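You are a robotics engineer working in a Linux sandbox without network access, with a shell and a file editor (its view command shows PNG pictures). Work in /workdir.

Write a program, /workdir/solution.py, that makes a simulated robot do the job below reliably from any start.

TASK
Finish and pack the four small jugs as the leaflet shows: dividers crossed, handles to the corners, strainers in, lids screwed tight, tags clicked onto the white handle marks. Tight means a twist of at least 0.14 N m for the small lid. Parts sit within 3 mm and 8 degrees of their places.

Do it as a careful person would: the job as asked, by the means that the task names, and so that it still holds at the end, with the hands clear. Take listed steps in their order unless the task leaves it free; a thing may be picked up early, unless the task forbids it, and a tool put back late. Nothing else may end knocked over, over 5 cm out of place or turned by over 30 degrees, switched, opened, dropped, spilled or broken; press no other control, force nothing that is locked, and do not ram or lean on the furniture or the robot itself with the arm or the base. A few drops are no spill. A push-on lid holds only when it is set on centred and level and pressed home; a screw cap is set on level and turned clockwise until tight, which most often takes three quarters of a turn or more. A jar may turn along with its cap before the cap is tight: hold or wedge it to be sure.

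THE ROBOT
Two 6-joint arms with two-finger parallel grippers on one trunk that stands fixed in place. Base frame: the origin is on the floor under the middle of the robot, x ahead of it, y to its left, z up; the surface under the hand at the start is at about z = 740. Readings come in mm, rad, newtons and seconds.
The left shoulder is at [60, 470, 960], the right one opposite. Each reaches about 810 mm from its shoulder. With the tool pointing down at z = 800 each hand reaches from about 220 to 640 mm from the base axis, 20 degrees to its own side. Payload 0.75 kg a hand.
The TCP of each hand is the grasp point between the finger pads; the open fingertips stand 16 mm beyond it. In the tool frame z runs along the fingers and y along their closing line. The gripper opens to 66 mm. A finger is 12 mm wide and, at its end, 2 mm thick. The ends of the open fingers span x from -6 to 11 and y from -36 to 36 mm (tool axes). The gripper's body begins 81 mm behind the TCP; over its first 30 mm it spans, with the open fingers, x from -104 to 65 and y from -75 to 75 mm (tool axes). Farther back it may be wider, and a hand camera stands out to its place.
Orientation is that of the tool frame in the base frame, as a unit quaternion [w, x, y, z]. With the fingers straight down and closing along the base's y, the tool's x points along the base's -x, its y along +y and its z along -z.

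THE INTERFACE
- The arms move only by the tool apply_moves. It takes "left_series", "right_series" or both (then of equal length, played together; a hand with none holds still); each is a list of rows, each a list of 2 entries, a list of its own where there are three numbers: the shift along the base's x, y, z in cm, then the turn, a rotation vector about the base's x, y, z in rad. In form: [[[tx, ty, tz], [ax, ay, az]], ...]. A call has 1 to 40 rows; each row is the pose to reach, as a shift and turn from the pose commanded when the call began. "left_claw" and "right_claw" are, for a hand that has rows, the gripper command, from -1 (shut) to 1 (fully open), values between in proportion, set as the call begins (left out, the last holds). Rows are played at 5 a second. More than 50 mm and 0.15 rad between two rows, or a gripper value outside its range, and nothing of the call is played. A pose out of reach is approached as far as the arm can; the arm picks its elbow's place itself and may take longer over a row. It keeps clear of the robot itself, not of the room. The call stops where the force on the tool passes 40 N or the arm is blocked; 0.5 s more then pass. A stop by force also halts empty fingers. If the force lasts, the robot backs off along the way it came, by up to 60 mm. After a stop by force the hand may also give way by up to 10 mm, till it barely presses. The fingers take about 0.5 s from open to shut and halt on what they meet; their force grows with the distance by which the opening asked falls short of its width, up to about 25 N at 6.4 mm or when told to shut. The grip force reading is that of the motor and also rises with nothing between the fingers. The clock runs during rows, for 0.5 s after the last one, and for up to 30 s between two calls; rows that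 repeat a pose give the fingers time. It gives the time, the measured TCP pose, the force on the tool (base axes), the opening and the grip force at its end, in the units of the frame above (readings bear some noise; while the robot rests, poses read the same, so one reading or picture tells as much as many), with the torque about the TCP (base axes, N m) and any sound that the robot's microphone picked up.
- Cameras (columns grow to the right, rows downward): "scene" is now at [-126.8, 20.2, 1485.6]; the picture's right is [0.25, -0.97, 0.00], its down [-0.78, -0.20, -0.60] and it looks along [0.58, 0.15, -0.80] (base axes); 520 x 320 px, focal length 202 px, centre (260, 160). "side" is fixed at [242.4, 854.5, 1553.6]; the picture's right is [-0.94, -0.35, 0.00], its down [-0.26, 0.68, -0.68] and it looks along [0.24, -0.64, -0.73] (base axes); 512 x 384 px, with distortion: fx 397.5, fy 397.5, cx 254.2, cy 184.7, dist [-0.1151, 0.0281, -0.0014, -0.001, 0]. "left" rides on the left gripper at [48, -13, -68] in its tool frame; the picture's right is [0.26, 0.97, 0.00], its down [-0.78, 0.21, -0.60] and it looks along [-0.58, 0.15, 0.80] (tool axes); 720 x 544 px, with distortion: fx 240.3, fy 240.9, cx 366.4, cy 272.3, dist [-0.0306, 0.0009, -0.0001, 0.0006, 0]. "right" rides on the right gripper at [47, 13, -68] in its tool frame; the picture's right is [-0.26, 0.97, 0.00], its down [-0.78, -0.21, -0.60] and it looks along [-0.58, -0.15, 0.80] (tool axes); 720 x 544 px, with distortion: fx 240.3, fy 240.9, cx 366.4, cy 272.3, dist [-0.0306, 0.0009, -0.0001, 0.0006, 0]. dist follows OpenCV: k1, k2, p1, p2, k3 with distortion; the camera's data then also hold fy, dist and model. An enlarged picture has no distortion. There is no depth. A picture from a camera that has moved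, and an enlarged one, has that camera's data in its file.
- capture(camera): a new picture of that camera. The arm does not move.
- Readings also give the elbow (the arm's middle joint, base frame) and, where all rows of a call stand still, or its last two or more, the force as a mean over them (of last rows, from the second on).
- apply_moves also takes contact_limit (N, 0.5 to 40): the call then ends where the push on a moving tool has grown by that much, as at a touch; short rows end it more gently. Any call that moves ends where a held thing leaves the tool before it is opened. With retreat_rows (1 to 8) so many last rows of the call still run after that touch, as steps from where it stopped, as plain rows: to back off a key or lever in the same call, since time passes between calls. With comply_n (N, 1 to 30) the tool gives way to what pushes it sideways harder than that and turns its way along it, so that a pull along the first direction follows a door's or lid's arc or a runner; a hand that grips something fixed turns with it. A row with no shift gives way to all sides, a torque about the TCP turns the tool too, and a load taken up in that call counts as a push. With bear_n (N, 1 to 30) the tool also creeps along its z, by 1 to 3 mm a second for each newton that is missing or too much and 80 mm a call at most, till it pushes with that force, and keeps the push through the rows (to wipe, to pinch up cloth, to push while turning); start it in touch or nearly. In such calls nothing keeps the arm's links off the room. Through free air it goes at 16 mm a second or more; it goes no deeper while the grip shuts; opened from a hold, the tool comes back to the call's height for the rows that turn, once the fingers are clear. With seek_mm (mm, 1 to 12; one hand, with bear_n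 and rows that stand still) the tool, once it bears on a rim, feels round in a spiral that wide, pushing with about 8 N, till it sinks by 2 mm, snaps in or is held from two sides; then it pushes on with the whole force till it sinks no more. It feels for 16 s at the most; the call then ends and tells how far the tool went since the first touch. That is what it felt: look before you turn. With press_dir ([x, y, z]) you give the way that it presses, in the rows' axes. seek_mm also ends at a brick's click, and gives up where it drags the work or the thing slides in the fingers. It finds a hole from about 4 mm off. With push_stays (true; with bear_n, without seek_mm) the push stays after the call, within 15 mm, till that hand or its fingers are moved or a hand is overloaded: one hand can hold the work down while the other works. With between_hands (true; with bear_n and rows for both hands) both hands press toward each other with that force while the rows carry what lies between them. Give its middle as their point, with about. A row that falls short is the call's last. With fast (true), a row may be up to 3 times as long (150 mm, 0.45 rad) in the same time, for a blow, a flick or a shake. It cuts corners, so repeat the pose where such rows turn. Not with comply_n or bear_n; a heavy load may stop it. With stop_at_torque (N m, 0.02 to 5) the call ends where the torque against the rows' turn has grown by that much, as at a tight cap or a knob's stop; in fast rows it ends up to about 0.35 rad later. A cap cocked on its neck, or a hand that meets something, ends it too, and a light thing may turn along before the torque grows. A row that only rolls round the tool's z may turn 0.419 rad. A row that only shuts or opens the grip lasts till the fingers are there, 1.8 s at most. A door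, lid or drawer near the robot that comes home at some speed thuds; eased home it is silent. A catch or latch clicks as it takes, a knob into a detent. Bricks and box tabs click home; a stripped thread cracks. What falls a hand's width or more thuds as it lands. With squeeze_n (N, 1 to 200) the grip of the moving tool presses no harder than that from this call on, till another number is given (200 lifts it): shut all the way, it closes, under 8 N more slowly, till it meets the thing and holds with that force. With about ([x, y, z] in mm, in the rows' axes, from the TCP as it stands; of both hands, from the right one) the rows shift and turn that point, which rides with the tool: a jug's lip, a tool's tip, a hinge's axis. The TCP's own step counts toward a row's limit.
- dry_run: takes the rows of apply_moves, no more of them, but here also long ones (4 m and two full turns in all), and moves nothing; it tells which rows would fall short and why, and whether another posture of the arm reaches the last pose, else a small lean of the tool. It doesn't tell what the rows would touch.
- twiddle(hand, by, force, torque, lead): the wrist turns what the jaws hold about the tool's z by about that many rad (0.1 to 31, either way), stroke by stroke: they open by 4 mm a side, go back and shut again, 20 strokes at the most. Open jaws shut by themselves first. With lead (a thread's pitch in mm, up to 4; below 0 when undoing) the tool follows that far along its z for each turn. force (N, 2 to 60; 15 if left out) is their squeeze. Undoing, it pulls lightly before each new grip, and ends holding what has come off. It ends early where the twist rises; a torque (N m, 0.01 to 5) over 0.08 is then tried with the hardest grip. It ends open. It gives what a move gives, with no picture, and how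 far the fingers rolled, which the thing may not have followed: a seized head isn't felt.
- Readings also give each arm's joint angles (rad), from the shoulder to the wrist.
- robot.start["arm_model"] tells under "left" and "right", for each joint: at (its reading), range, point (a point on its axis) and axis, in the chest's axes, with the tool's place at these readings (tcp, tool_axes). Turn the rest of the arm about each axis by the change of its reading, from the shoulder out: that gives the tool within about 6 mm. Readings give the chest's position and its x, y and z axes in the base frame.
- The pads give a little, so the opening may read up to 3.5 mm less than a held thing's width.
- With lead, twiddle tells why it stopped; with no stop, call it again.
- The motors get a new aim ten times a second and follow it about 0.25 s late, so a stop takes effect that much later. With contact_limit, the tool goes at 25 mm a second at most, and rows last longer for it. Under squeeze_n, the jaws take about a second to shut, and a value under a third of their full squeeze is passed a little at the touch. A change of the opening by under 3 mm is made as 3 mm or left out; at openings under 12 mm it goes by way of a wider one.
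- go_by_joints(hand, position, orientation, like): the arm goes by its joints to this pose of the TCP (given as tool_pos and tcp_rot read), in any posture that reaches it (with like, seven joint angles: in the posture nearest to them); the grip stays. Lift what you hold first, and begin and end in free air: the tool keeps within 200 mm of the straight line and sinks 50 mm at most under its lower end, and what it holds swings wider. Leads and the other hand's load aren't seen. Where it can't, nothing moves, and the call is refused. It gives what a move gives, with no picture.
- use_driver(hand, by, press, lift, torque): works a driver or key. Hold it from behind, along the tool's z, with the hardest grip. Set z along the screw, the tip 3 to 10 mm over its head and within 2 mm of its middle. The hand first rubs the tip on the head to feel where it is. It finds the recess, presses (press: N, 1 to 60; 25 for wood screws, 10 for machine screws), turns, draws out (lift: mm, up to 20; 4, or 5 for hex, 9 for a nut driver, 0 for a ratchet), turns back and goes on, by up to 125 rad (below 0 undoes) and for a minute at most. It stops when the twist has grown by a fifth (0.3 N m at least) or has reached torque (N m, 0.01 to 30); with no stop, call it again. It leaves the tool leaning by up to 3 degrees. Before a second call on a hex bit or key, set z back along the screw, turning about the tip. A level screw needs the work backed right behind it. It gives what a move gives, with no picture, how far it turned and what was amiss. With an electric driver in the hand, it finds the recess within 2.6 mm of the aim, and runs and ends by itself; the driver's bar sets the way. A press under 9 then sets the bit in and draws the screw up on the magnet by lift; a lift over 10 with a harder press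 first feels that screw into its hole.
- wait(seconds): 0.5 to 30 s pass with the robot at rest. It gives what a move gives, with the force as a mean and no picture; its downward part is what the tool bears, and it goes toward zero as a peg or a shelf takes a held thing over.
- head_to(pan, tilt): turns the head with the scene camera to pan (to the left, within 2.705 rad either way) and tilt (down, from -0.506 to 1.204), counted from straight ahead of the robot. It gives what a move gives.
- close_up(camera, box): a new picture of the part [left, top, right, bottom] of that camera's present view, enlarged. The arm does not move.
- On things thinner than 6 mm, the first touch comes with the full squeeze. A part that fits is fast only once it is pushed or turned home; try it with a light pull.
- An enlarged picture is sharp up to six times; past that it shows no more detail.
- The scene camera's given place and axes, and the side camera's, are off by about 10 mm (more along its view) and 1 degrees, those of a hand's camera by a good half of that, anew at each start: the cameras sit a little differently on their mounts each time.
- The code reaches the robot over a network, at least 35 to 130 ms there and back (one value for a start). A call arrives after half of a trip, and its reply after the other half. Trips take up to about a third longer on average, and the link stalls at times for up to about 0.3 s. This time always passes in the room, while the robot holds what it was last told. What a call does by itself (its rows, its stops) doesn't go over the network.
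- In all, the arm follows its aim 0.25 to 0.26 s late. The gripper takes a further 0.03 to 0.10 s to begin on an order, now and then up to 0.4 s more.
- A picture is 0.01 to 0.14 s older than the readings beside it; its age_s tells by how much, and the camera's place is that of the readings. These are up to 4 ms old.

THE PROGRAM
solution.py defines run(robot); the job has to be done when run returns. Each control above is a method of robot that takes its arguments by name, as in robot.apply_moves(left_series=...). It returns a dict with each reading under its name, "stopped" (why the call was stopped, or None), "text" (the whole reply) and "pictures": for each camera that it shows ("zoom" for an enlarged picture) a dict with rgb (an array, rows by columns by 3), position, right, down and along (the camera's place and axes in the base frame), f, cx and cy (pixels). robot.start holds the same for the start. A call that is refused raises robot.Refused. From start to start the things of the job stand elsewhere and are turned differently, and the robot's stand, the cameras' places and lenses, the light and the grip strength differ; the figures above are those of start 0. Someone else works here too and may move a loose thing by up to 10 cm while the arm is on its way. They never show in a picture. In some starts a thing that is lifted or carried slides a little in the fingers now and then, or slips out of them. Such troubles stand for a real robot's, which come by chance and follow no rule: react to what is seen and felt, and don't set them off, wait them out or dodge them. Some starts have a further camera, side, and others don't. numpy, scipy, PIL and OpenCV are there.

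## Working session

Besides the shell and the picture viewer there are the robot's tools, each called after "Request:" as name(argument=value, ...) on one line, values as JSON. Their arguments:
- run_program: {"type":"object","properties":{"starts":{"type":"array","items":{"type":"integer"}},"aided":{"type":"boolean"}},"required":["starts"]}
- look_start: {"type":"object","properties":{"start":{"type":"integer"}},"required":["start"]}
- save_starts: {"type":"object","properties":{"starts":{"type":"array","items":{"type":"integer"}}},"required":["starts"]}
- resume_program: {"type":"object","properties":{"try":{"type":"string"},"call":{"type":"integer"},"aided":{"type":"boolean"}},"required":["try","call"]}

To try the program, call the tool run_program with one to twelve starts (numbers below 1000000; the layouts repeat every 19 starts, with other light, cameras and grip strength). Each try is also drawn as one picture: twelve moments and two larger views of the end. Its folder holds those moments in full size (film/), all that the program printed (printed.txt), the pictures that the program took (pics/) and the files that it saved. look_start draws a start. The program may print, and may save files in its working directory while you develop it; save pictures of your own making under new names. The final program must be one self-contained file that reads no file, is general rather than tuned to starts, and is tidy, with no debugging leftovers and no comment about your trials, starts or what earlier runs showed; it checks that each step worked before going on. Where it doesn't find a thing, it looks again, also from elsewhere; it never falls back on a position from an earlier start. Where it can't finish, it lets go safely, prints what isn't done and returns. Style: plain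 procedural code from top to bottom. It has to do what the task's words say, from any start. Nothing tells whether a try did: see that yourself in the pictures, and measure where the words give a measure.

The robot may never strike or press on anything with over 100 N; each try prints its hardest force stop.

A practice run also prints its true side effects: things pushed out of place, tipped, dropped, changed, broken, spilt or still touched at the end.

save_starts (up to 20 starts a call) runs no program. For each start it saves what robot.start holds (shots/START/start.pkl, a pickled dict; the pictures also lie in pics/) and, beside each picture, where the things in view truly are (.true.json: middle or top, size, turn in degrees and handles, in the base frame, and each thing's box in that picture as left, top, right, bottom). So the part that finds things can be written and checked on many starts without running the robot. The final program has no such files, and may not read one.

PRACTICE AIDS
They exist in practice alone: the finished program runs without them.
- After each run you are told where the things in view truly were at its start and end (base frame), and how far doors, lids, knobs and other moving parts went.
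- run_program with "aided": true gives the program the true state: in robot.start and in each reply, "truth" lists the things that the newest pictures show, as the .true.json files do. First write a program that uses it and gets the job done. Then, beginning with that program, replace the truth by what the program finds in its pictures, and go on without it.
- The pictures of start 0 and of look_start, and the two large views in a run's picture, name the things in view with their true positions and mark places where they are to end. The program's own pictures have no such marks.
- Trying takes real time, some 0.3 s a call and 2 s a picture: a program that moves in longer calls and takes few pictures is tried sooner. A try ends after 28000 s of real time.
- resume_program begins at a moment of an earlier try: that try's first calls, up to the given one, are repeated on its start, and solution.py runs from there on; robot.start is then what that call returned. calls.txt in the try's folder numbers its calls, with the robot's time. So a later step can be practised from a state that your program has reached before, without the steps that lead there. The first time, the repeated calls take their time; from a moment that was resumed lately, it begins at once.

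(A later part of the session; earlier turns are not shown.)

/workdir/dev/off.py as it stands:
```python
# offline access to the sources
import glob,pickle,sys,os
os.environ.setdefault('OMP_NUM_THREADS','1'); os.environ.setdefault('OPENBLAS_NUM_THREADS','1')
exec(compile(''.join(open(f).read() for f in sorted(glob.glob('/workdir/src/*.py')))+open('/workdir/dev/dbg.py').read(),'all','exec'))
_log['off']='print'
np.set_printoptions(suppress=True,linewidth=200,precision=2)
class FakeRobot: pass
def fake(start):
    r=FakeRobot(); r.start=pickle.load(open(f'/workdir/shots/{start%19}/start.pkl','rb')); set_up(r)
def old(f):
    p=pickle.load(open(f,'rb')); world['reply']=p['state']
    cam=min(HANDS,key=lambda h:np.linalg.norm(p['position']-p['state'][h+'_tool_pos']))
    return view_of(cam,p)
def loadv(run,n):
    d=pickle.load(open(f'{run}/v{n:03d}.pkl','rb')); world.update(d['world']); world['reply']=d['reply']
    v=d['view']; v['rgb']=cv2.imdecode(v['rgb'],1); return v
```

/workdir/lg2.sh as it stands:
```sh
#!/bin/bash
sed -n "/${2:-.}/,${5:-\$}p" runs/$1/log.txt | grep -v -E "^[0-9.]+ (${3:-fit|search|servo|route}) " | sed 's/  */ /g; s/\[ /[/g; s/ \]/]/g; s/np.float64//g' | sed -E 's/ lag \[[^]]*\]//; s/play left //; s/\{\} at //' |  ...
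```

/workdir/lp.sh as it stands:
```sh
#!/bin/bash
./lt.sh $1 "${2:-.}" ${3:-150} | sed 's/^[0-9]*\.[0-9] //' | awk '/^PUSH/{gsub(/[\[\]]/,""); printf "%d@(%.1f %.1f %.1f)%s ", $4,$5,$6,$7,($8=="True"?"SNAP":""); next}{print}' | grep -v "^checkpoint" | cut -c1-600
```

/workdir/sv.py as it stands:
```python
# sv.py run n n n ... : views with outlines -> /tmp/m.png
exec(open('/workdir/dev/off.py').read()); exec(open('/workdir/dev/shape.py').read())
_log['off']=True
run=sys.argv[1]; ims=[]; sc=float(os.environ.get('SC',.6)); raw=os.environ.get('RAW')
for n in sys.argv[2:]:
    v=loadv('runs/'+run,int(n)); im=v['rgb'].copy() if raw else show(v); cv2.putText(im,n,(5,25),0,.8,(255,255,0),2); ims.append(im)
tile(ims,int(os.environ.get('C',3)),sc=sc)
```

```bash
cd /workdir && ./lg2.sh 055_start23 'STEP 19' 'fit|search|servo|route' 200 | head -150
```

```text
1350.8 STEP 19 tag 3 real 1237 cpu 160 MB 446
1350.8 PLAN tag [463.55 -122.34 810.23] inf
1357.6 24 [260.99 520.98 1078.49] F [-2.1, -0.9, -3.5] M [0.08, -0.16, 0.0] gap 34.20 0.10 
1357.6 PICK right tag 6.56 [-6.6 0. 5.59] lean 16.00 yaw -0.00
1362.1 play right 18 {'right_claw': 0.030303030303030276} at [461.9 -113.81 879.58] F [-10.9, -11.3, -1.1] M [0.2, -0.07, 0.02] gap 33.80 0.00 
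1362.1 view 198 right
1362.1 match tag [463.58 -122.01 809.9] -89.49 0.00 by [0.03 0.33 -0.33 0. 0. 0.27] found 0.85 0.85
1363.8 play right 4 [461.37 -115.06 844.29] F [1.8, 1.8, 2.3] M [-0.12, 0.17, -0.03] gap 33.80 0.00 
1363.8 view 199 right
1363.8 match tag [463.54 -122.04 809.92] -89.58 0.01 by [-0.04 -0.03 0.02 0. -0.01 -0.08] found 0.80 0.80
1365.2 play right 3 [462.46 -115.67 833.87] F [-2.5, -2.2, 1.5] M [-0.1, 0.12, -0.04] gap 33.80 0.00 
1366.3 play right 3 [463.21 -115.64 822.82] F [-3.1, -3.1, 2.7] M [-0.19, 0.12, -0.02] gap 33.80 0.10 
1367.3 play right 2 [464.84 -113.94 817.66] F [0.9, 1.5, 2.4] M [-0.15, 0.07, -0.03] gap 33.80 0.00 
1368.3 play right 2 [462.01 -117.44 811.91] F [3.7, 2.9, 1.8] M [-0.06, 0.19, -0.05] gap 33.80 0.10 
1368.3 AT tag [-1.48 -1.99 -3.6 -0.24 0.22 -0.23]
1370.0 play right 6 [466.22 -114.43 853.21] F [3.3, 0.8, -4.9] M [0.19, -0.09, 0.01] gap 33.80 0.00 
1371.4 play right 4 [463.68 -116.29 836.54] F [13.1, 13.3, -2.1] M [-0.16, 0.09, -0.02] gap 33.80 0.00 
1372.3 play right 2 [463.55 -116.34 836.3] F [3.9, 2.4, -2.9] M [0.04, -0.08, 0.04] gap 33.80 0.00 
1373.3 play right 2 [462.87 -115.01 836.48] F [7.3, 6.8, -2.1] M [-0.16, 0.1, -0.01] gap 33.80 0.20 
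1374.5 play right 3 [464.56 -114.83 835.53] F [-10.7, -9.9, 0.7] M [0.17, -0.1, 0.03] gap 33.80 0.20 
1375.4 play right 2 [463.87 -115.17 832.85] F [-10.0, -9.9, 0.6] M [0.08, -0.11, 0.0] gap 33.80 0.10 
1376.6 play right 3 [463.83 -114.87 824.28] F [-3.8, -3.2, 2.5] M [-0.14, 0.07, -0.03] gap 33.80 0.00 
1377.7 play right 3 [462.6 -115.69 815.32] F [1.9, 2.5, 2.3] M [-0.17, 0.11, -0.01] gap 33.80 0.00 
1377.7 AT tag [-0.89 -0.25 -0.2 0.15 0.12 0.3]
1379.7 play right 4 {'squeeze_n': 14.0, 'right_claw': (-1.0)} at [462.84 -117.19 813.91] F [-9.4, -8.9, 2.5] M [0.11, -0.18, 0.05] gap 20.80 13.00 
1381.8 play right 8 [464.23 -116.22 882.09] F [1.5, 1.1, -4.5] M [0.16, -0.1, 0.0] gap 20.80 13.20 
1388.1 play right 26 [450.62 -12.81 914.54] F [-3.5, -2.8, -1.8] M [-0.04, 0.1, 0.07] gap 20.80 12.50 
1389.8 play right 6 [471.3 -11.73 885.87] F [4.1, 4.8, 2.0] M [-0.23, 0.1, 0.05] gap 20.80 12.70 
1389.8 view 200 right
1389.8 hold tag pose [471.36 -7.12 880.12] 89.43 tilt 2.66 found 0.85
1389.8 view 201 right
1389.8 match rail [463.5 -94.42 807.43] -89.71 0.02 by [0.02 -0.2 0. -0.02 -0. 0.06] found 0.93 0.93
1391.6 play right 4 [469.99 -11.19 872.71] F [0.7, 0.3, 3.1] M [-0.15, 0.08, 0.05] gap 20.80 13.00 
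1392.9 play right 4 [469.07 -10.96 854.97] F [0.8, 0.8, 2.9] M [-0.14, 0.1, 0.05] gap 20.80 12.70 
1394.1 play right 3 [468.02 -12.19 842.48] F [-5.2, -5.3, 1.8] M [-0.05, 0.19, 0.0] gap 20.80 12.30 
1394.1 view 202 right
1394.1 hold tag pose [467.59 -7.31 836.69] 90.33 tilt 0.93 found 0.86
1394.1 view 203 right
1394.1 match rail [463.44 -94.02 807.42] -89.72 0.04 by [-0.06 0.4 -0. 0.04 -0. -0.01] found 0.99 0.99
1395.6 play right 3 [465.97 -14.14 832.55] F [13.9, 12.7, -2.2] M [-0.08, 0.15, 0.03] gap 20.80 12.50 
1396.5 play right 2 [463. -11.1 833.48] F [9.0, 9.0, -3.3] M [-0.08, 0.0, 0.03] gap 20.80 12.50 
1396.5 view 204 right
1397.6 play right 2 [462.62 -10.57 830.08] F [13.0, 12.7, -2.2] M [-0.15, 0.09, 0.06] gap 20.80 12.60 
1397.6 PUSH [13. 12.7 -2.2] [0.39 0.48 14.43] False
1398.9 play right 4 [463.47 -10.28 829.52] F [-10.4, -10.5, 0.6] M [0.15, -0.11, -0.05] gap 20.80 12.30 
1398.9 PUSH [-10.4 -10.5 0.6] [0.65 -0.39 13.85] False
1399.9 play right 2 [463.77 -10.03 827.28] F [-7.3, -5.7, 1.0] M [0.06, 0.01, -0.02] gap 20.80 12.70 
1399.9 PUSH [-7.3 -5.7 1.] [0.9 -0.73 11.61] False
1400.8 play right 2 [462.58 -10.64 822.34] F [-7.3, -7.5, 0.9] M [0.04, -0.21, -0.06] gap 20.80 12.80 
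1400.8 PUSH [-7.3 -7.5 0.9] [0.26 0.57 6.65] False
1401.8 play right 2 [462.87 -11.41 817.59] F [-10.2, -9.4, 0.9] M [0.16, -0.13, -0.05] gap 20.80 12.90 
1401.8 PUSH [-10.2 -9.4 0.9] [-0.54 0.29 1.87] False
1403.0 play right 3 [463.55 -10.79 814.19] F [11.1, 10.8, -1.9] M [-0.16, 0.12, 0.01] gap 20.80 12.50 
1403.0 PUSH [11.1 10.8 -1.9] [0.11 -0.45 -1.5] False
1403.9 play right 2 [463.77 -10.61 814.04] F [11.2, 10.4, 1.4] M [-0.12, 0.07, 0.03] gap 20.80 12.40 
1403.9 PUSH [11.2 10.4 1.4] [0.33 -0.71 -1.62] False
1405.3 play right 4 [463.77 -10.26 813.98] F [2.2, 0.9, 9.6] M [-0.14, 0.11, 0.1] gap 20.80 12.70 
1405.3 PUSH [2.2 0.9 9.6] [0.71 -0.71 -1.65] False
1406.4 play right 3 [463.89 -10.18 813.93] F [8.4, 8.4, 4.6] M [-0.04, 0.19, 0.07] gap 20.80 12.30 
1408.6 play right 4 {'right_claw': (0.030303030303030276)} at [463.4 -10.04 814.04] F [-4.2, -3.8, 0.1] M [0.09, -0.18, -0.04] gap 33.80 0.00 
1410.8 play right 8 [463.93 -9.56 863.43] F [2.0, 1.1, -4.8] M [0.16, -0.1, -0.08] gap 33.80 0.10 
1410.8 view 205 right
1410.8 match tag [463.8 -4.84 810.24] 90.27 0.01 by [0.35 0.39 0.31 0. 0.01 -0.01] found 0.79 0.79
1415.4 play right 18 [250.69 -436.1 1021.02] F [5.2, 1.4, 1.9] M [0.03, -0.21, -0.03] gap 33.80 0.10 
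1415.4 PICK left tag 5.80 [6.6 0. 5.59] lean 16.00 yaw 180.00
1421.1 24 {'left_claw': 0.030303030303030276} at [459.32 -1.12 879.07] F [10.5, -10.8, -0.1] M [0.17, 0.09, -0.02] gap 34.20 0.00 
1421.1 view 206 left
1421.1 match tag [464.18 -3.55 809.87] 89.76 0.00 by [0.38 1.29 -0.37 0. -0. -0.51] found 0.86 0.87
1422.7 4 [465.19 1.73 851.71] F [2.2, -0.7, 3.8] M [0.17, 0.1, -0.03] gap 34.20 0.00 
1422.7 view 207 left
1422.7 match tag [464.13 -3.4 810.17] 89.11 0.01 by [-0.05 0.15 0.3 -0. -0.01 -0.65] found 0.95 0.95
1424.2 4 [462.95 4.18 834.06] F [0.8, -1.4, 2.9] M [0.14, 0.12, -0.05] gap 34.20 0.10 
1425.2 2 [464.15 3.43 830.71] F [-10.6, 10.1, 0.4] M [-0.09, -0.14, 0.07] gap 34.20 0.00 
1426.3 3 [466.07 2.37 824.62] F [0.0, -0.4, 3.1] M [0.11, 0.15, 0.0] gap 34.20 0.00 
1427.5 3 [463.22 4.54 813.8] F [1.4, -1.1, 3.1] M [0.17, 0.11, -0.01] gap 34.20 0.10 
1427.5 AT tag [-1.01 1.35 -1.96 0.08 0.2 -0.19]
1429.7 4 {'squeeze_n': 14.0, 'left_claw': (-1.0)} at [463.16 6.31 809.95] F [-0.4, 0.3, 2.7] M [0.13, 0.03, -0.07] gap 20.50 11.70 
1431.8 8 [464.28 5.88 879.06] F [3.3, -3.1, -5.1] M [-0.17, -0.1, 0.04] gap 20.50 12.20 
1440.8 39 [471.16 277.17 1018.79] F [8.2, -4.4, 1.2] M [-0.01, 0.1, 0.05] gap 20.50 11.80 
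1443.9 13 [550.36 325.48 984.95] F [7.2, -3.3, 2.1] M [0.11, 0.19, 0.05] gap 20.50 11.70 
1443.9 view 208 left
1443.9 hold tag pose [557.41 332.07 983.11] -135.18 tilt 1.14 found 0.87
1443.9 view 209 left
1443.9 match jug [521.18 285.69 745.83] -135.75 0.08 by [0.45 0.46 -0.58 -0. -0.08 -0.04] found 0.79 0.79
1445.9 4 [551.22 326.19 968.3] F [5.4, -1.7, 0.8] M [0.0, 0.18, 0.04] gap 20.50 12.10 
1447.5 5 [551.19 324.26 944.37] F [-1.2, 0.5, 1.4] M [-0.02, 0.07, 0.02] gap 20.50 11.60 
1447.5 view 210 left
1447.5 hold tag pose [558.13 330.51 942.26] -135.62 tilt 0.87 found 0.85
1447.5 view 211 left
1447.5 match jug [520.54 285.51 745.47] -136.04 0.04 by [-0.64 -0.17 -0.36 0.02 -0.04 -0.29] found 0.76 0.76
1449.1 2 [550.97 316.8 942.3] F [1.7, -0.7, 1.5] M [0.09, 0.13, 0.02] gap 20.50 12.00 
1450.1 2 [551.14 315.95 939.55] F [1.4, -0.8, 2.8] M [0.08, 0.13, 0.01] gap 20.50 12.10 
1450.1 view 212 left
1451.1 2 [551.11 315.71 936.19] F [0.1, 0.1, 2.6] M [0.04, 0.11, 0.02] gap 20.50 11.70 
1451.1 PUSH [0.1 0.1 2.6] [-0.23 -0.37 16.8] False
1452.2 2 [550.19 316.03 929.88] F [-2.9, 0.7, 0.9] M [0.1, 0.04, -0.03] gap 20.50 12.20 
1452.2 PUSH [-2.9 0.7 0.9] [0.22 -1.29 10.43] False
1453.1 2 [552.42 314.57 927.02] F [2.0, -0.7, 3.3] M [0.06, 0.18, 0.07] gap 20.50 12.10 
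1453.1 PUSH [2. -0.7 3.3] [-0.38 1.33 7.61] False
1454.1 2 [551.7 315.11 924.47] F [0.7, 0.0, 3.3] M [0.0, 0.18, 0.04] gap 20.50 12.10 
1454.1 PUSH [0.7 0. 3.3] [-0.23 0.42 5.06] False
1455.0 2 [551.03 314.83 921.39] F [0.0, -0.1, 2.9] M [-0.05, 0.14, 0.05] gap 20.50 11.70 
1455.0 PUSH [0. -0.1 2.9] [0.44 0.17 1.98] False
1456.0 2 [551.94 314.69 920.06] F [1.6, 0.3, 5.9] M [-0.01, 0.23, 0.11] gap 20.50 11.90 
1456.0 PUSH [1.6 0.3 5.9] [-0.12 0.93 0.68] False
1457.0 2 [553.09 314.78 918.97] F [4.4, -2.0, 12.4] M [-0.13, 0.28, 0.05] gap 20.50 11.90 
1457.0 PUSH [4.4 -2. 12.4] [-1.03 1.65 -0.35] False
1458.1 3 [553.11 314.63 919.16] F [0.8, 0.8, 1.4] M [0.0, -0.05, -0.03] gap 20.50 12.80 
1459.5 4 {'squeeze_n': 200, 'left_claw': (-1.0)} at [553.1 314.62 919.18] F [1.3, -0.9, 2.2] M [0.03, -0.02, -0.03] gap 20.00 31.80 
1460.4 2 [551.94 314.94 919.49] F [0.5, -1.4, -2.4] M [-0.06, -0.2, -0.06] gap 20.00 31.20 
1461.6 3 [551.77 315.09 919.52] F [4.4, -2.2, 3.7] M [-0.13, 0.0, 0.03] gap 20.00 31.70 
1461.6 PUSH [4.4 -2.2 3.7] [-0.27 0.9 0.31] False
1462.5 2 [552.46 315.16 919.29] F [9.5, -3.1, 8.7] M [-0.07, 0.25, 0.17] gap 20.00 31.50 
1462.5 PUSH [9.5 -3.1 8.7] [-0.84 1.35 0.19] False
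1463.5 2 [552.12 315.25 919.01] F [3.6, -1.2, 7.9] M [-0.19, -0.06, 0.02] gap 20.00 31.40 
1463.5 PUSH [3.6 -1.2 7.9] [-0.64 1.06 -0.15] False
1464.4 2 [551.44 315.59 919.3] F [3.4, -1.8, 10.0] M [-0.04, -0.03, 0.07] gap 20.00 31.30 
1464.4 PUSH [3.4 -1.8 10.] [-0.38 0.32 0.1] False
1465.4 2 [550.87 316.03 919.31] F [-2.2, 1.3, 9.9] M [-0.27, -0.17, 0.05] gap 20.00 31.10 
1465.4 PUSH [-2.2 1.3 9.9] [-0.28 -0.42 0.1] False
1466.3 2 [551.37 315.74 919.04] F [1.2, -0.7, 14.4] M [-0.1, 0.2, 0.11] gap 20.00 31.30 
1466.3 PUSH [1.2 -0.7 14.4] [-0.45 0.16 -0.15] False
1467.3 2 [551.63 315.7 918.94] F [2.6, -1.4, 17.7] M [-0.18, 0.27, 0.07] gap 20.00 31.70 
1467.3 PUSH [2.6 -1.4 17.7] [-0.6 0.41 -0.23] False
1468.5 2 [552.29 315.69 918.79] F [5.9, -1.8, 20.0] M [0.03, 0.27, 0.12] gap 20.00 31.40 
1468.5 PUSH [5.9 -1.8 20.] [-1.07 0.89 -0.38] False
1469.4 2 [551.85 315.87 918.91] F [-1.3, 0.6, 20.2] M [-0.08, -0.22, -0.06] gap 20.00 31.80 
1469.4 PUSH [-1.3 0.6 20.2] [-0.87 0.46 -0.26] False
1470.4 2 [551.8 315.86 918.9] F [4.0, -0.9, 22.4] M [0.01, 0.0, -0.02] gap 20.00 31.70 
1470.4 PUSH [4. -0.9 22.4] [-0.83 0.43 -0.27] False
1471.3 2 [551.33 316.18 918.62] F [-2.9, 1.5, 20.5] M [-0.17, -0.18, -0.08] gap 20.00 31.10 
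1471.3 PUSH [-2.9 1.5 20.5] [-0.71 -0.17 -0.56] False
1472.3 2 [551.38 316.29 918.54] F [1.9, 0.7, 25.5] M [-0.04, 0.28, 0.09] gap 20.00 31.30 
1472.3 PUSH [1.9 0.7 25.5] [-0.83 -0.23 -0.64] False
1474.1 6 [550.75 315.88 919.02] F [0.9, -1.3, 2.1] M [-0.04, -0.26, -0.05] gap 20.00 31.60 
1475.0 2 [551.69 316.72 923.08] F [-8.0, 2.9, -1.7] M [-0.01, -0.22, -0.02] gap 20.00 30.70 
1476.0 2 [554.74 317.65 923.09] F [-1.7, 1.2, 2.5] M [0.01, 0.18, 0.1] gap 20.00 31.40 
1476.9 2 [554.11 318.28 919.77] F [-2.4, 0.5, 1.3] M [-0.03, -0.15, -0.04] gap 20.00 31.60 
1476.9 PUSH [-2.4 0.5 1.3] [-0.17 0.26 0.74] False
1477.9 2 [554.52 318.08 917.82] F [1.6, -0.4, 4.4] M [0.06, 0.1, -0.01] gap 20.00 31.20 
1477.9 PUSH [1.6 -0.4 4.4] [-0.32 0.68 -1.21] False
1478.8 2 [554.99 318.73 917.67] F [-0.1, -1.2, 8.3] M [0.1, 0.11, 0.08] gap 20.00 31.00 
1478.8 PUSH [-0.1 -1.2 8.3] [-1.12 0.5 -1.34] False
1479.8 2 [555.95 319.48 917.38] F [3.7, -1.8, 11.2] M [0.12, 0.14, 0.06] gap 20.00 31.30 
1479.8 PUSH [3.7 -1.8 11.2] [-2.34 0.65 -1.59] False
1480.8 2 [554.73 319.22 917.61] F [-4.5, 1.7, 10.8] M [0.0, -0.37, -0.05] gap 20.00 31.40 
1480.8 PUSH [-4.5 1.7 10.8] [-1.28 0.01 -1.37] False
1481.7 2 [555.31 319.52 917.44] F [2.4, 0.2, 14.7] M [0.25, -0.06, 0.01] gap 20.00 31.10 
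1481.7 PUSH [2.4 0.2 14.7] [-1.9 0.17 -1.58] False
1482.7 2 [555.54 319.19 917.56] F [2.4, 0.2, 15.5] M [0.04, -0.08, 0.0] gap 20.00 31.20 
```

```bash
cd /workdir && ./lg2.sh 055_start23 '^1483' 'fit|search|servo|route|play' 200 | head -90; ls runs/055_start23 | head -50; cat runs/055_start23/printed.txt | tail
```

```text
1483.6 PUSH [3.7 0.3 19.] [-1.66 0.47 -1.61] False
1484.6 PUSH [6.3 -0.1 20.7] [-1.57 0.22 -1.74] False
1485.5 PUSH [0.5 2.3 19.9] [-0.82 0.1 -1.46] False
1486.5 PUSH [6.8 -1.2 23.9] [-1.52 0.8 -2.12] False
1487.5 PUSH [-0.9 2.6 22.9] [-0.27 -0.01 -2.1] False
1488.4 PUSH [-3.2 4. 22.8] [-0.51 0.01 -2.94] False
1489.4 PUSH [-3.5 4.7 25.9] [0.2 -0.12 -4.35] False
1496.3 PUSH [-8.7 3.3 4.8] [1.17 1.63 0.62] False
1497.3 PUSH [-5.5 3.1 7.] [0.07 0.84 0.28] False
1498.2 PUSH [-4.1 1.3 11.] [-1.53 1.05 0.31] False
1499.2 PUSH [-5.6 2.9 11.8] [-1.89 0.99 0.14] False
1500.2 PUSH [7.2 -2.1 12.9] [0.6 0.36 0.43] False
1501.1 PUSH [6.9 -1.9 13.9] [-0.09 0.09 0.17] False
1502.3 PUSH [-2.9 2.5 18.6] [-1.5 0.76 0.27] False
1503.2 PUSH [-5. 3.1 19.2] [-1.56 0.64 0.16] False
1504.2 PUSH [7.3 -1.5 26.6] [-1.85 0.66 -0.02] False
1508.8 PUSH [-7.4 1.7 2.2] [-0.74 -0.41 -1.67] False
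1509.8 PUSH [-6.8 2.1 4.6] [-1.84 -0.13 -1.99] False
1510.7 PUSH [6.5 -1.4 6.6] [-3.13 0.68 -2.26] False
1511.7 PUSH [8.2 -1.7 8.2] [-1.31 0.04 -2.22] False
1512.8 PUSH [-4.3 4.7 12.3] [-2.77 0.74 -2.43] False
1513.8 PUSH [5.3 0.1 18.6] [-2.77 0.46 -2.68] False
1514.8 PUSH [5.4 0.7 18.3] [-1.98 0.06 -2.76] False
1515.7 PUSH [7.1 -0.9 20.8] [-0.86 -0.03 -3.59] False
1516.7 PUSH [8. 0.4 23.] [-1.29 0.23 -4.23] False
1521.7 PUSH [10.2 -3.1 3.6] [-1.41 0.13 1.2] False
1522.7 PUSH [9.8 -1.4 4.9] [-0.98 0.32 1.32] False
1523.8 PUSH [-5.6 4.8 9.7] [-1.02 0.07 1.01] False
1524.8 PUSH [-3.6 4.3 10.8] [-1.13 0.25 1.07] False
1525.8 PUSH [-3.9 4.5 14.] [-1.4 0.43 0.82] False
1526.7 PUSH [-4.2 5.1 14.9] [-1.65 0.56 0.73] False
1527.7 PUSH [9.6 -1.2 13.8] [-0.58 0.15 1.2] False
1528.7 PUSH [7.7 -1.1 15.4] [-0.69 0.41 1.02] False
1529.8 PUSH [-4.7 7.1 19.7] [-1.37 0.33 0.87] False
1530.8 PUSH [-5.4 5.2 20.7] [-1.51 0.5 0.72] False
1531.7 PUSH [-2.3 5.3 23.4] [-1.49 0.53 0.65] False
1532.7 PUSH [-4.5 6.1 24.2] [-1.3 0.25 0.62] False
1534.4 TROUBLE a tag does not click
1542.5 PICK left tag 3.89 [-3.42 0. 7.] lean 0.00 yaw -0.00
1550.8 view 213 left
1550.8 match tag [553.31 313.62 910.28] -135.51 0.01 by [-0.31 -2.9 -0.65 -0.01 -0. 0.26] found 0.53 0.50
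1552.6 view 214 left
1552.6 match tag [549.95 309.96 910.21] -136.23 0.00 by [-3.36 -3.66 -0.07 -0. -0. -0.72] found 0.59 0.40
1552.6 PICK left tag 6.27 [-5.06 0. 6.41] lean 8.00 yaw -0.00
1554.8 view 215 left
1554.8 match tag [555.18 314.96 909.94] -136.34 0.00 by [5.23 5. -0.27 0. 0. -0.11] found 0.49 0.47
1556.7 view 216 left
1556.7 match tag [553.72 313.65 909.54] -136.82 0.00 by [-1.46 -1.31 -0.4 0. 0. -0.48] found 0.49 0.33
1562.4 AT tag [0.14 -0.15 -0.71 0.11 0.04 -0.33]
1567.9 PICK left tag 5.25 [-3.42 0. 7.] lean 0.00 yaw -0.00
1569.6 view 217 left
1569.6 match tag [551.77 312.03 909.46] -136.89 0.00 by [-1.95 -1.62 -0.08 0. 0. -0.07] found 0.56 0.54
1571.5 view 218 left
1571.5 match tag [546.77 307.6 909.39] -136.92 0.00 by [-4.99 -4.43 -0.08 0. 0. -0.03] found 0.78 0.78
1571.5 TROUBLE the left hand could not take a tag
1576.5 TROUBLE the left hand could not take a tag
1576.5 STOPPED Traceback (most recent call last):
 File "solution.py", line 2316, in run
 attempt(*step); world['step']=k+1; checkpoint('s%02d'%(k+1))
 ~~~~~~~^^^^^^^
 File "solution.py", line 2186, in attempt
 raise Trouble("three tries have failed")
<run_path>.Trouble: three tries have failed

1580.4 END real 1429 cpu 172 MB 446
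calls.txt
cp_s01.pkl
cp_s02.pkl
cp_s03.pkl
cp_s04.pkl
cp_s05.pkl
cp_s06.pkl
cp_s07.pkl
cp_s08.pkl
cp_s09.pkl
cp_s10.pkl
cp_s11.pkl
cp_s12.pkl
cp_s13.pkl
cp_s14.pkl
cp_s15.pkl
cp_s16.pkl
cp_s17.pkl
cp_s18.pkl
cp_s19.pkl
film
film.png
log.txt
pics
printed.txt
solution.py
v001.pkl
v002.pkl
v003.pkl
v004.pkl
v005.pkl
v006.pkl
v007.pkl
v008.pkl
v009.pkl
v010.pkl
v011.pkl
v012.pkl
v013.pkl
v014.pkl
v015.pkl
v016.pkl
v017.pkl
v018.pkl
v019.pkl
v020.pkl
v021.pkl
v022.pkl
v023.pkl
v024.pkl
Trouble: a tag does not click
Trouble: the left hand could not take a tag
Trouble: the left hand could not take a tag
STOPPED at 19 tag 3 three tries have failed
```

```bash
cd /workdir && SC=0.62 python sv.py 055_start23 210 211 212 213 214 215 && ls dev && cat dev/tru.py
```

```text
a1.py
common.py
crop.py
dbg.py
dims.py
e1.py
e10.py
e11.py
e12.py
e13.py
e14.py
e15.py
e2.py
e3.py
e4.py
e5.py
e6.py
e7.py
e8.py
e9.py
fing.py
found.py
fr.py
fr2.py
full.py
hist.py
jugviews.py
kin.py
kin2.py
lib0.py
lidrel.py
off.py
sel.py
sel2.py
sfm.py
shape.py
stock.py
t1.py
t2.py
t3.py
t_div.py
t_hold.py
t_lidded.py
t_lidded2.py
t_match.py
t_off.py
t_rail.py
t_rows.py
t_short.py
t_slip.py
t_stand.py
tagcheck.py
tagrel.py
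tagshape.py
tru.py
truecam.py
u.py
v2cp.py
"""tru.py RUN 'name|name' views... : truth at the reply before each view, and the belief of held things"""
import pickle,sys,re,numpy as np
for n in map(int,sys.argv[3:]):
    d=pickle.load(open('runs/%s/v%03d.pkl'%(sys.argv[1],n),'rb')); T=d['reply'].get('truth') or []; T=T if isinstance(T,list) else T['things']
    H=[d['world'][h]['held'] for h in ('left','right') if d['world'][h]['held']]
    print(n,d['reply']['t'],*['%s(%d %d %d y%d t%d)'%(t['name'].split()[-1][:4],*t['centre'],t['yaw'],t['tilt']) for t in T if re.search(sys.argv[2],t['name'])],'| held',*[h['pose'][:3,3].round(1) for h in H])
```

View /tmp/m.png

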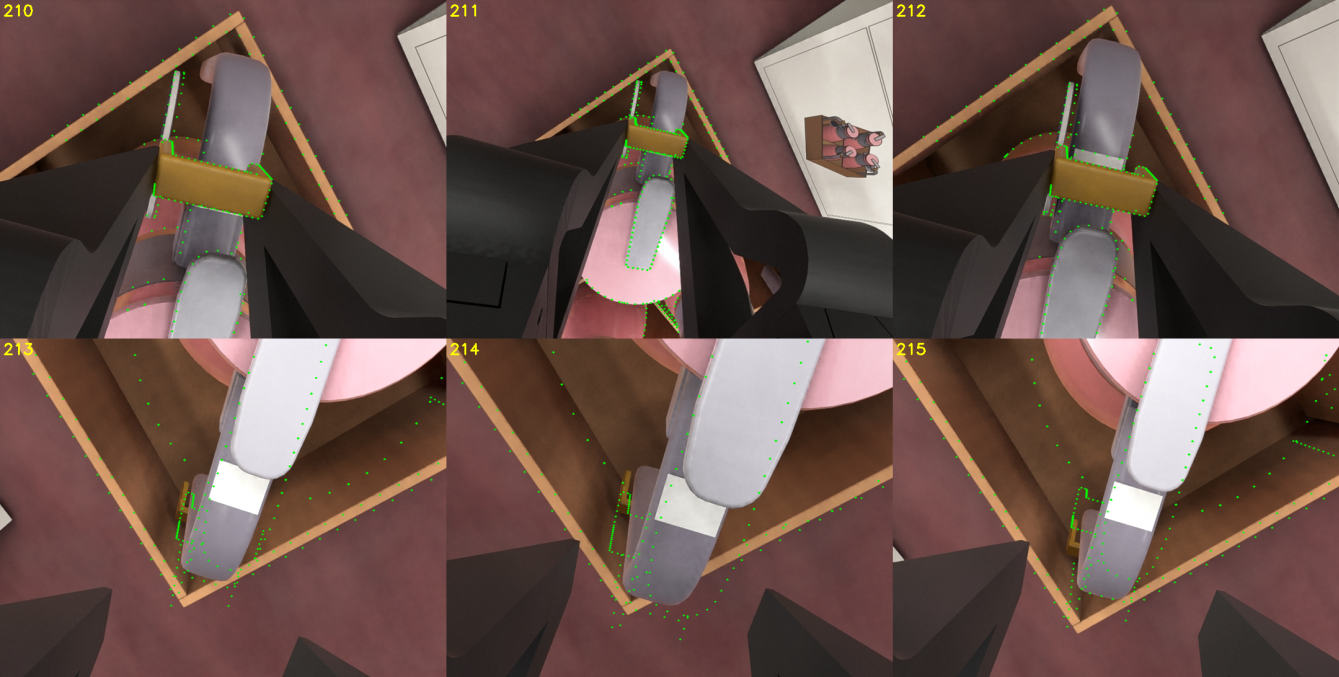

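```bash
cd /workdir && cat lt.sh; for r in 055_start22 055_start25 055_start34 055_start23; do echo == $r; ./lp.sh $r 'STEP 17' | grep -E "@|RESULT|HOME" | cut -c1-420 | tail -n +1 | head -24; done
```

```text
#!/bin/bash
./lg2.sh $1 "${2:-.}" 'fit|search|servo|route|play|view|match|hold|found' ${3:-130} | awk '/TURN/{printf "%d:%s/%d ", $3,$5,$7; next}{print}'
== 055_start22
-1@(0.4 0.2 16.3) 2@(3.3 0.9 15.2) 1@(-0.0 0.7 11.4) 3@(-1.2 0.6 7.9) 3@(0.6 -0.4 3.6) 6@(-0.6 -0.2 -0.2) 10@(2.4 0.5 -0.5) 6@(2.7 1.1 -0.1) 7@(2.5 1.1 -0.3) 14@(1.7 0.9 -0.6) 15@(1.2 0.4 -1.6)SNAP HOME [1.83 0.4 -1.34]
RESULT jug [-1.67 -0.03 0.38 0. 0. -4.01] TRUE (array([0.10973047, 1.09651551, 0.4]), 0.0, 0, 0)
2@(-2.9 0.8 17.1) -1@(2.6 0.5 10.7) -2@(-0.3 -0.3 8.3) 0@(-1.2 0.2 8.2) 0@(1.1 -0.1 5.6) 1@(0.6 0.0 0.9) 3@(-2.4 0.6 0.6) 6@(-2.0 0.3 -0.6) 7@(-1.4 -0.2 -0.7) 9@(-1.6 0.2 -0.7) PICK left tag 6.05 [-0.02 0. 7.48] lean 16.00 yaw 180.00
0@(-0.1 0.1 15.1) 0@(0.7 -0.1 12.0) 0@(0.4 -0.5 9.6) 0@(0.5 0.9 5.3) 2@(0.1 -0.5 2.8) 0@(-0.1 -1.3 -0.3) 4@(0.1 -1.2 -0.5) 6@(0.1 -0.4 -0.5) 12@(-0.8 -1.3 -1.0) 6@(-0.3 -0.8 -0.1) 7@(-0.4 -0.8 -0.2) 13@(-0.4 -1.2 -0.3) 12@(-0.1 -0.9 -1.3)SNAP HOME [0.19 -0.94 -1.65]
RESULT jug [-1.62 -0.44 0.2 -0. -0. 1.98] TRUE (array([0.23770409, 1.6021746 , 0.4]), -3.0, 0, 0)
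0@(-1.0 -0.4 10.7) 1@(-0.7 -0.3 10.2) 1@(-0.1 -0.3 4.9) 2@(0.9 -0.2 3.8) 3@(-1.1 -0.2 -1.3) 7@(-0.3 -0.4 -1.4) 10@(0.8 -1.0 -1.4) PICK left tag 6.06 [0.02 -0. 7.48] lean 16.00 yaw -0.00
2@(0.5 -0.3 12.4) 3@(0.0 0.5 8.6) 1@(-0.1 -0.2 4.1) 2@(-0.8 0.2 1.3) 8@(-2.0 0.7 -0.1) 4@(-1.0 0.9 0.2) 5@(-1.0 0.9 -0.1) 10@(-1.1 0.9 -0.3) 11@(-1.3 0.7 -0.5) 13@(-1.1 0.5 -0.7) 13@(-1.4 0.5 -1.4)SNAP HOME [-1.05 0.96 -1.19]
RESULT jug [1.55 -0.26 -0.08 0. -0. 0.1] TRUE (array([127.83489498, -129.78537093, 0.4]), 87.0, 0, 0)
-2@(0.1 -0.1 15.1) 0@(0.3 0.3 14.2) 2@(-0.3 0.1 11.9) 1@(-0.5 0.2 6.5) 1@(-0.2 -0.2 2.8) 1@(2.2 0.3 -1.2) 5@(2.0 0.1 -1.4) 9@(1.9 -0.3 -1.7) PICK left tag 5.93 [0.02 -0. 7.48] lean 16.00 yaw -0.00
0@(-0.5 -0.1 15.9) 1@(0.2 -0.0 13.1) 3@(1.1 0.1 8.4) 0@(0.5 -0.0 4.1) 4@(-1.6 0.2 3.1) 7@(-2.4 0.0 -0.1) 9@(-1.4 0.2 0.4) 2@(-0.7 0.8 0.6) 3@(-0.7 0.7 0.5) 6@(-1.4 0.5 0.1) 7@(-1.1 0.4 0.1) 9@(-1.0 0.4 -0.0) 10@(-0.4 0.5 0.3) 13@(-1.0 0.5 -1.1)SNAP HOME [-0.51 0.86 -0.53]
RESULT jug [-0.93 1.2 -0.07 -0. -0. -1.44] TRUE (array([124.99720895, 129.60814954, 0.4]), -90.0, 0, 0)
== 055_start25
3@(0.2 0.3 12.8) 3@(0.8 0.3 8.6) 3@(-0.9 -0.4 4.1) 2@(-0.2 0.2 1.8) 5@(1.0 -0.6 -0.5) 12@(2.4 -0.1 -1.0) 5@(0.2 -0.2 0.0) 10@(1.6 -0.1 -0.1) 12@(1.5 0.2 -0.3) 16@(1.3 0.5 -1.2)SNAP HOME [0.3 -0.16 -2.21]
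RESULT jug [-0.29 -2.14 -0.19 0. 0. -4.58] TRUE (array([-0.64437725, 0.61294459, 0.4]), 0.0, 0, 0)
4@(-0.8 -0.1 16.6) 3@(-1.4 -0.3 12.6) -1@(2.3 -0.9 3.0) 0@(-2.9 -0.3 7.0) 1@(-2.5 -0.5 5.5) 2@(-1.4 -0.4 3.5) 5@(-0.2 -0.1 -0.4) 4@(-0.5 0.1 -0.4) 5@(-0.8 0.0 -0.4) 11@(-1.7 0.0 -2.1) PICK left tag 5.98 [-0.02 0. 7.48] lean 16.00 yaw 180.00
2@(0.4 0.1 14.2) 1@(-0.2 0.0 9.8) 2@(-0.4 -0.4 7.3) 1@(0.4 -0.1 3.9) 3@(0.3 -0.2 0.2) 7@(0.6 -0.2 -0.4) 13@(-1.4 -1.9 -1.0) 3@(0.1 -0.8 -0.1) 6@(0.1 -0.8 -0.2) 10@(-0.2 -1.4 -0.7) 11@(0.1 -1.2 -0.7) 13@(-0.8 -0.5 -1.0) 15@(-0.2 -0.6 -1.6)SNAP HOME [0.17 0.02 -1.12]
RESULT jug [-4.33 -0.49 -0.38 0. -0. 1.44] TRUE (array([0.19364333, 1.04815032, 0.4]), -1.0, 0, 0)
0@(1.2 -0.3 20.3) 0@(1.2 0.1 15.8) -2@(-1.8 0.1 6.7) 0@(2.6 -1.0 8.2) -2@(-1.8 -0.1 1.8) -2@(1.0 0.0 -0.1) 0@(1.5 0.0 2.7) 1@(1.8 -0.4 1.1) 3@(-0.1 -0.2 -1.3) 7@(0.6 -0.8 -1.3) 9@(0.9 -1.0 -1.4) PICK left tag 6.06 [0.02 -0. 7.48] lean 16.00 yaw -0.00
2@(-0.4 0.7 14.3) 0@(0.8 -0.9 9.0) 0@(0.7 -0.3 4.2) 0@(0.5 -0.4 4.2) 1@(0.2 0.3 4.1) 0@(0.4 0.0 -0.3) 3@(-1.0 1.6 -0.3) 7@(-0.7 0.9 -0.6) 8@(-0.5 0.5 -0.5) -1@(1.7 -1.1 -0.4) 1@(1.1 -0.9 -1.7) 4@(-1.3 0.9 -1.9) 7@(-1.6 1.1 -2.1) 16@(-2.0 1.0 -2.4) 16@(-2.0 0.8 -2.5) 19@(-1.6 1.0 -2.5) 19@(-0.8 0.2 -2.6) 24@(-1.1 0.5 -2.2) 2@(0.2 0.4 1.2) 4@(-1.3 1.1 0.9) 7@(-1.7 0.9 0.6) 10@(-1.7 0.9 0.5) 16@(-1.9 0.8 0.3) 18@(-1.2 0
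RESULT jug [-0.01 0.32 -0.43 0. 0. -0.9] TRUE (array([127.11278789, -123.90988058, 0.4]), 86.0, 0, 0)
1@(0.6 -0.6 12.3) 2@(1.0 -1.1 12.1) 1@(-0.7 0.1 6.8) 2@(0.2 -0.6 6.9) 2@(1.7 0.6 2.2) 4@(0.8 0.1 -0.8) 9@(0.9 0.1 -1.1) PICK left tag 6.17 [0.02 -0. 7.48] lean 16.00 yaw -0.00
1@(-1.1 -0.7 17.6) 1@(0.1 -0.6 12.7) 1@(1.1 -0.1 7.4) 0@(0.6 1.3 2.8) 0@(-0.6 2.2 2.0) 0@(-0.2 2.2 0.7) 3@(-0.9 0.8 0.9) 5@(-2.3 0.8 0.3) 8@(-1.8 0.8 0.4) 6@(-1.5 0.1 0.5) 9@(-0.7 0.1 0.4) 12@(-0.9 -0.1 0.2) 13@(-1.4 0.1 -0.8)SNAP HOME [-0.89 -0.06 -0.37]
RESULT jug [-2.2 -0.29 0.14 -0. -0. -0.91] TRUE (array([129.93367907, 130.42247652, 0.4]), -89.0, 0, 0)
== 055_start34
2@(0.4 -0.0 13.8) 3@(0.4 -0.4 10.1) 3@(-0.1 -0.1 6.4) 2@(0.1 -0.8 2.7) 6@(0.8 0.2 -0.1) 13@(1.0 0.6 -0.5) 7@(1.5 1.2 0.0) 13@(1.8 1.5 -0.3) 13@(1.8 1.2 -0.5) 13@(0.8 0.8 -1.3)SNAP HOME [0.86 0.89 -1.15]
RESULT jug [-0.14 -0.67 -0.25 0. 0. -3.74] TRUE (array([0.73823828, 1.305831 , 0.4]), 1.0, 0, 0)
1@(-1.3 0.2 15.9) -2@(-2.0 -0.3 13.8) -1@(0.1 -0.3 9.3) 2@(-1.3 -0.3 9.6) 2@(-1.6 -0.2 8.7) 1@(2.0 -0.2 1.9) 2@(-1.3 -0.2 -0.3) 6@(-1.4 -0.1 -1.4) 8@(-1.4 -0.0 -1.4) PICK left tag 5.64 [-0.02 0. 7.48] lean 16.00 yaw 180.00
0@(-0.2 0.2 14.4) 0@(1.3 0.2 12.6) 0@(0.1 -0.4 12.0) 0@(-0.2 0.2 8.3) 1@(-0.8 0.3 5.9) 0@(-0.6 -0.0 1.8) 3@(-0.5 -1.1 0.2) 6@(1.0 -0.7 -0.0) 11@(0.5 -0.8 -0.4) 0@(1.0 -0.4 0.2) 4@(0.7 -1.0 -0.1) 10@(-0.4 -1.1 -0.3) 11@(-0.6 -1.1 -0.6) 13@(-0.4 -1.1 -1.4)SNAP HOME [0.15 -1.55 -1.39]
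RESULT jug [-0.35 -1.89 0.03 0. 0. 1.1] TRUE (array([0.93391964, 1.74226045, 0.4]), -2.0, 0, 0)
3@(0.8 -0.0 12.8) 2@(0.5 0.1 8.8) 3@(0.8 -0.6 7.1) 2@(-1.4 0.3 0.7) 4@(-1.6 0.3 -1.4) 6@(0.9 -0.9 -1.3) 13@(1.5 -0.9 -2.2) PICK left tag 5.64 [0.02 -0. 7.48] lean 16.00 yaw -0.00
4@(-0.3 0.4 15.4) 0@(0.4 -0.1 10.4) 2@(0.2 0.2 7.5) 2@(0.8 -0.1 3.9) 4@(0.5 0.2 0.1) 7@(-1.8 0.5 -0.0) 12@(-1.8 0.7 -0.4) 1@(-0.3 1.0 0.7) 0@(-0.4 1.4 0.2) 5@(-0.3 0.8 0.1) 7@(-0.9 1.0 -0.3) 9@(-0.9 0.9 -0.4) 9@(-0.4 -0.6 -0.0) 14@(-1.8 0.7 -0.8) 14@(-1.4 0.8 -1.7)SNAP HOME [-1.32 0.86 -1.28]
RESULT jug [-0.98 -0.87 0.04 0. 0. -3.55] TRUE (array([132.94785043, -120.97900996, 0.4]), 91.0, 0, 0)
-1@(0.2 -0.9 18.2) 0@(0.5 0.4 14.8) 1@(1.1 -0.4 14.5) 2@(0.1 -0.2 9.9) 2@(0.1 -0.4 7.8) 3@(-0.6 0.7 2.0) 4@(-0.8 0.4 -0.6) 9@(0.5 -0.6 -0.8) PICK left tag 6.00 [0.02 -0. 7.48] lean 16.00 yaw -0.00
1@(0.3 -0.6 15.4) 0@(0.7 -0.7 10.7) 0@(0.2 -0.5 8.7) 0@(0.1 -0.4 7.3) 2@(-0.7 -0.6 5.1) 2@(-0.8 -0.3 1.4) 3@(-0.4 0.1 0.4) 6@(-0.4 0.2 -0.1) 9@(-0.7 0.4 -0.1) 2@(-1.0 0.5 0.2) 3@(-1.1 0.6 0.2) 8@(-1.0 0.4 0.1) 7@(-0.7 0.4 -0.1) 13@(-1.2 0.1 -0.5) 13@(-1.1 -0.2 -0.5) 15@(-1.0 -0.1 -0.6) 13@(-0.6 0.1 -1.3)SNAP HOME [-0.54 0.4 -0.97]
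RESULT jug [-1.58 0.11 -0.11 -0. 0. -0.82] TRUE (array([124.18377833, 129.84743796, 0.4]), -89.0, 0, 0)
== 055_start23
1@(1.1 -0.5 17.2) 0@(1.0 -0.3 14.6) 3@(-0.0 0.3 10.9) 2@(-0.4 0.8 7.3) 2@(-0.4 0.4 2.8) 4@(0.2 -0.5 -0.6) 10@(1.5 0.9 -1.1) 6@(1.2 1.1 -0.1) 8@(1.0 1.0 -0.1) 13@(0.8 1.0 -0.4) 13@(0.6 0.6 -1.4)SNAP HOME [0.87 0.62 -2.09]
RESULT jug [1.2 -2.57 0.07 0. 0. -6.13] TRUE (array([-0.01505686, 1.39009055, 0.4]), 0.0, 0, 0)
1@(-0.4 0.3 16.4) 0@(-0.1 -0.1 11.3) 3@(-1.4 0.2 9.4) 2@(0.3 0.1 4.8) 2@(1.4 0.1 1.5) 5@(1.0 0.3 -0.5) 9@(-0.4 0.3 -0.5) PICK left tag 5.73 [-6.6 0. 5.59] lean 16.00 yaw -0.00
0@(-0.8 -0.4 17.4) 1@(-0.1 -0.2 14.3) 0@(0.0 0.2 12.0) 0@(1.1 0.6 8.0) 2@(0.2 -1.5 6.3) 2@(-0.2 -0.6 2.4) 3@(-0.1 -0.2 -1.0) 10@(-0.4 -0.9 -1.5) 5@(-0.6 -0.6 -0.1) 10@(-0.8 -1.8 -0.3) 11@(-0.4 -1.4 -0.5) 13@(-0.6 -0.9 -0.6) 14@(-0.4 -0.3 -1.4)SNAP HOME [-0.27 -0.37 -2.24]
RESULT jug [-1.52 1.18 -0.05 0. 0. -0.12] TRUE (array([0.20113773, 1.90692402, 0.4]), -1.0, 0, 0)
-2@(0.4 0.5 14.4) 0@(0.7 -0.4 13.8) 1@(0.9 -0.7 11.6) 0@(0.3 0.6 6.7) 0@(-0.5 0.3 1.9) -1@(0.1 -0.5 -1.5) 1@(0.3 -0.7 -1.6) 9@(0.7 -0.7 -1.6) PICK left tag 5.80 [6.6 0. 5.59] lean 16.00 yaw 180.00
2@(-0.2 -0.4 16.8) 0@(0.2 -1.3 10.4) 3@(-0.4 1.3 7.6) 3@(-0.2 0.4 5.1) 2@(0.4 0.2 2.0) 5@(-0.1 0.9 0.7) 12@(-1.0 1.6 -0.3) 3@(-0.3 0.9 0.3) 8@(-0.8 1.4 0.2) 7@(-0.6 1.1 -0.1) 10@(-0.4 0.3 0.1) 9@(-0.3 -0.4 0.1) 14@(-0.5 0.2 -0.1) 17@(-0.6 0.4 -0.2) 20@(-1.1 0.9 -0.4) 20@(-0.9 0.5 -0.3) 22@(-0.8 0.4 -0.3) 20@(-0.7 -0.2 -0.6) 25@(-0.8 -0.2 -0.6) 1@(-0.2 0.3 0.7) 4@(-0.3 0.7 -1.2) 8@(-1.1 0.5 -1.3) 11@(-2.3 0.7 -1.6) 10
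```

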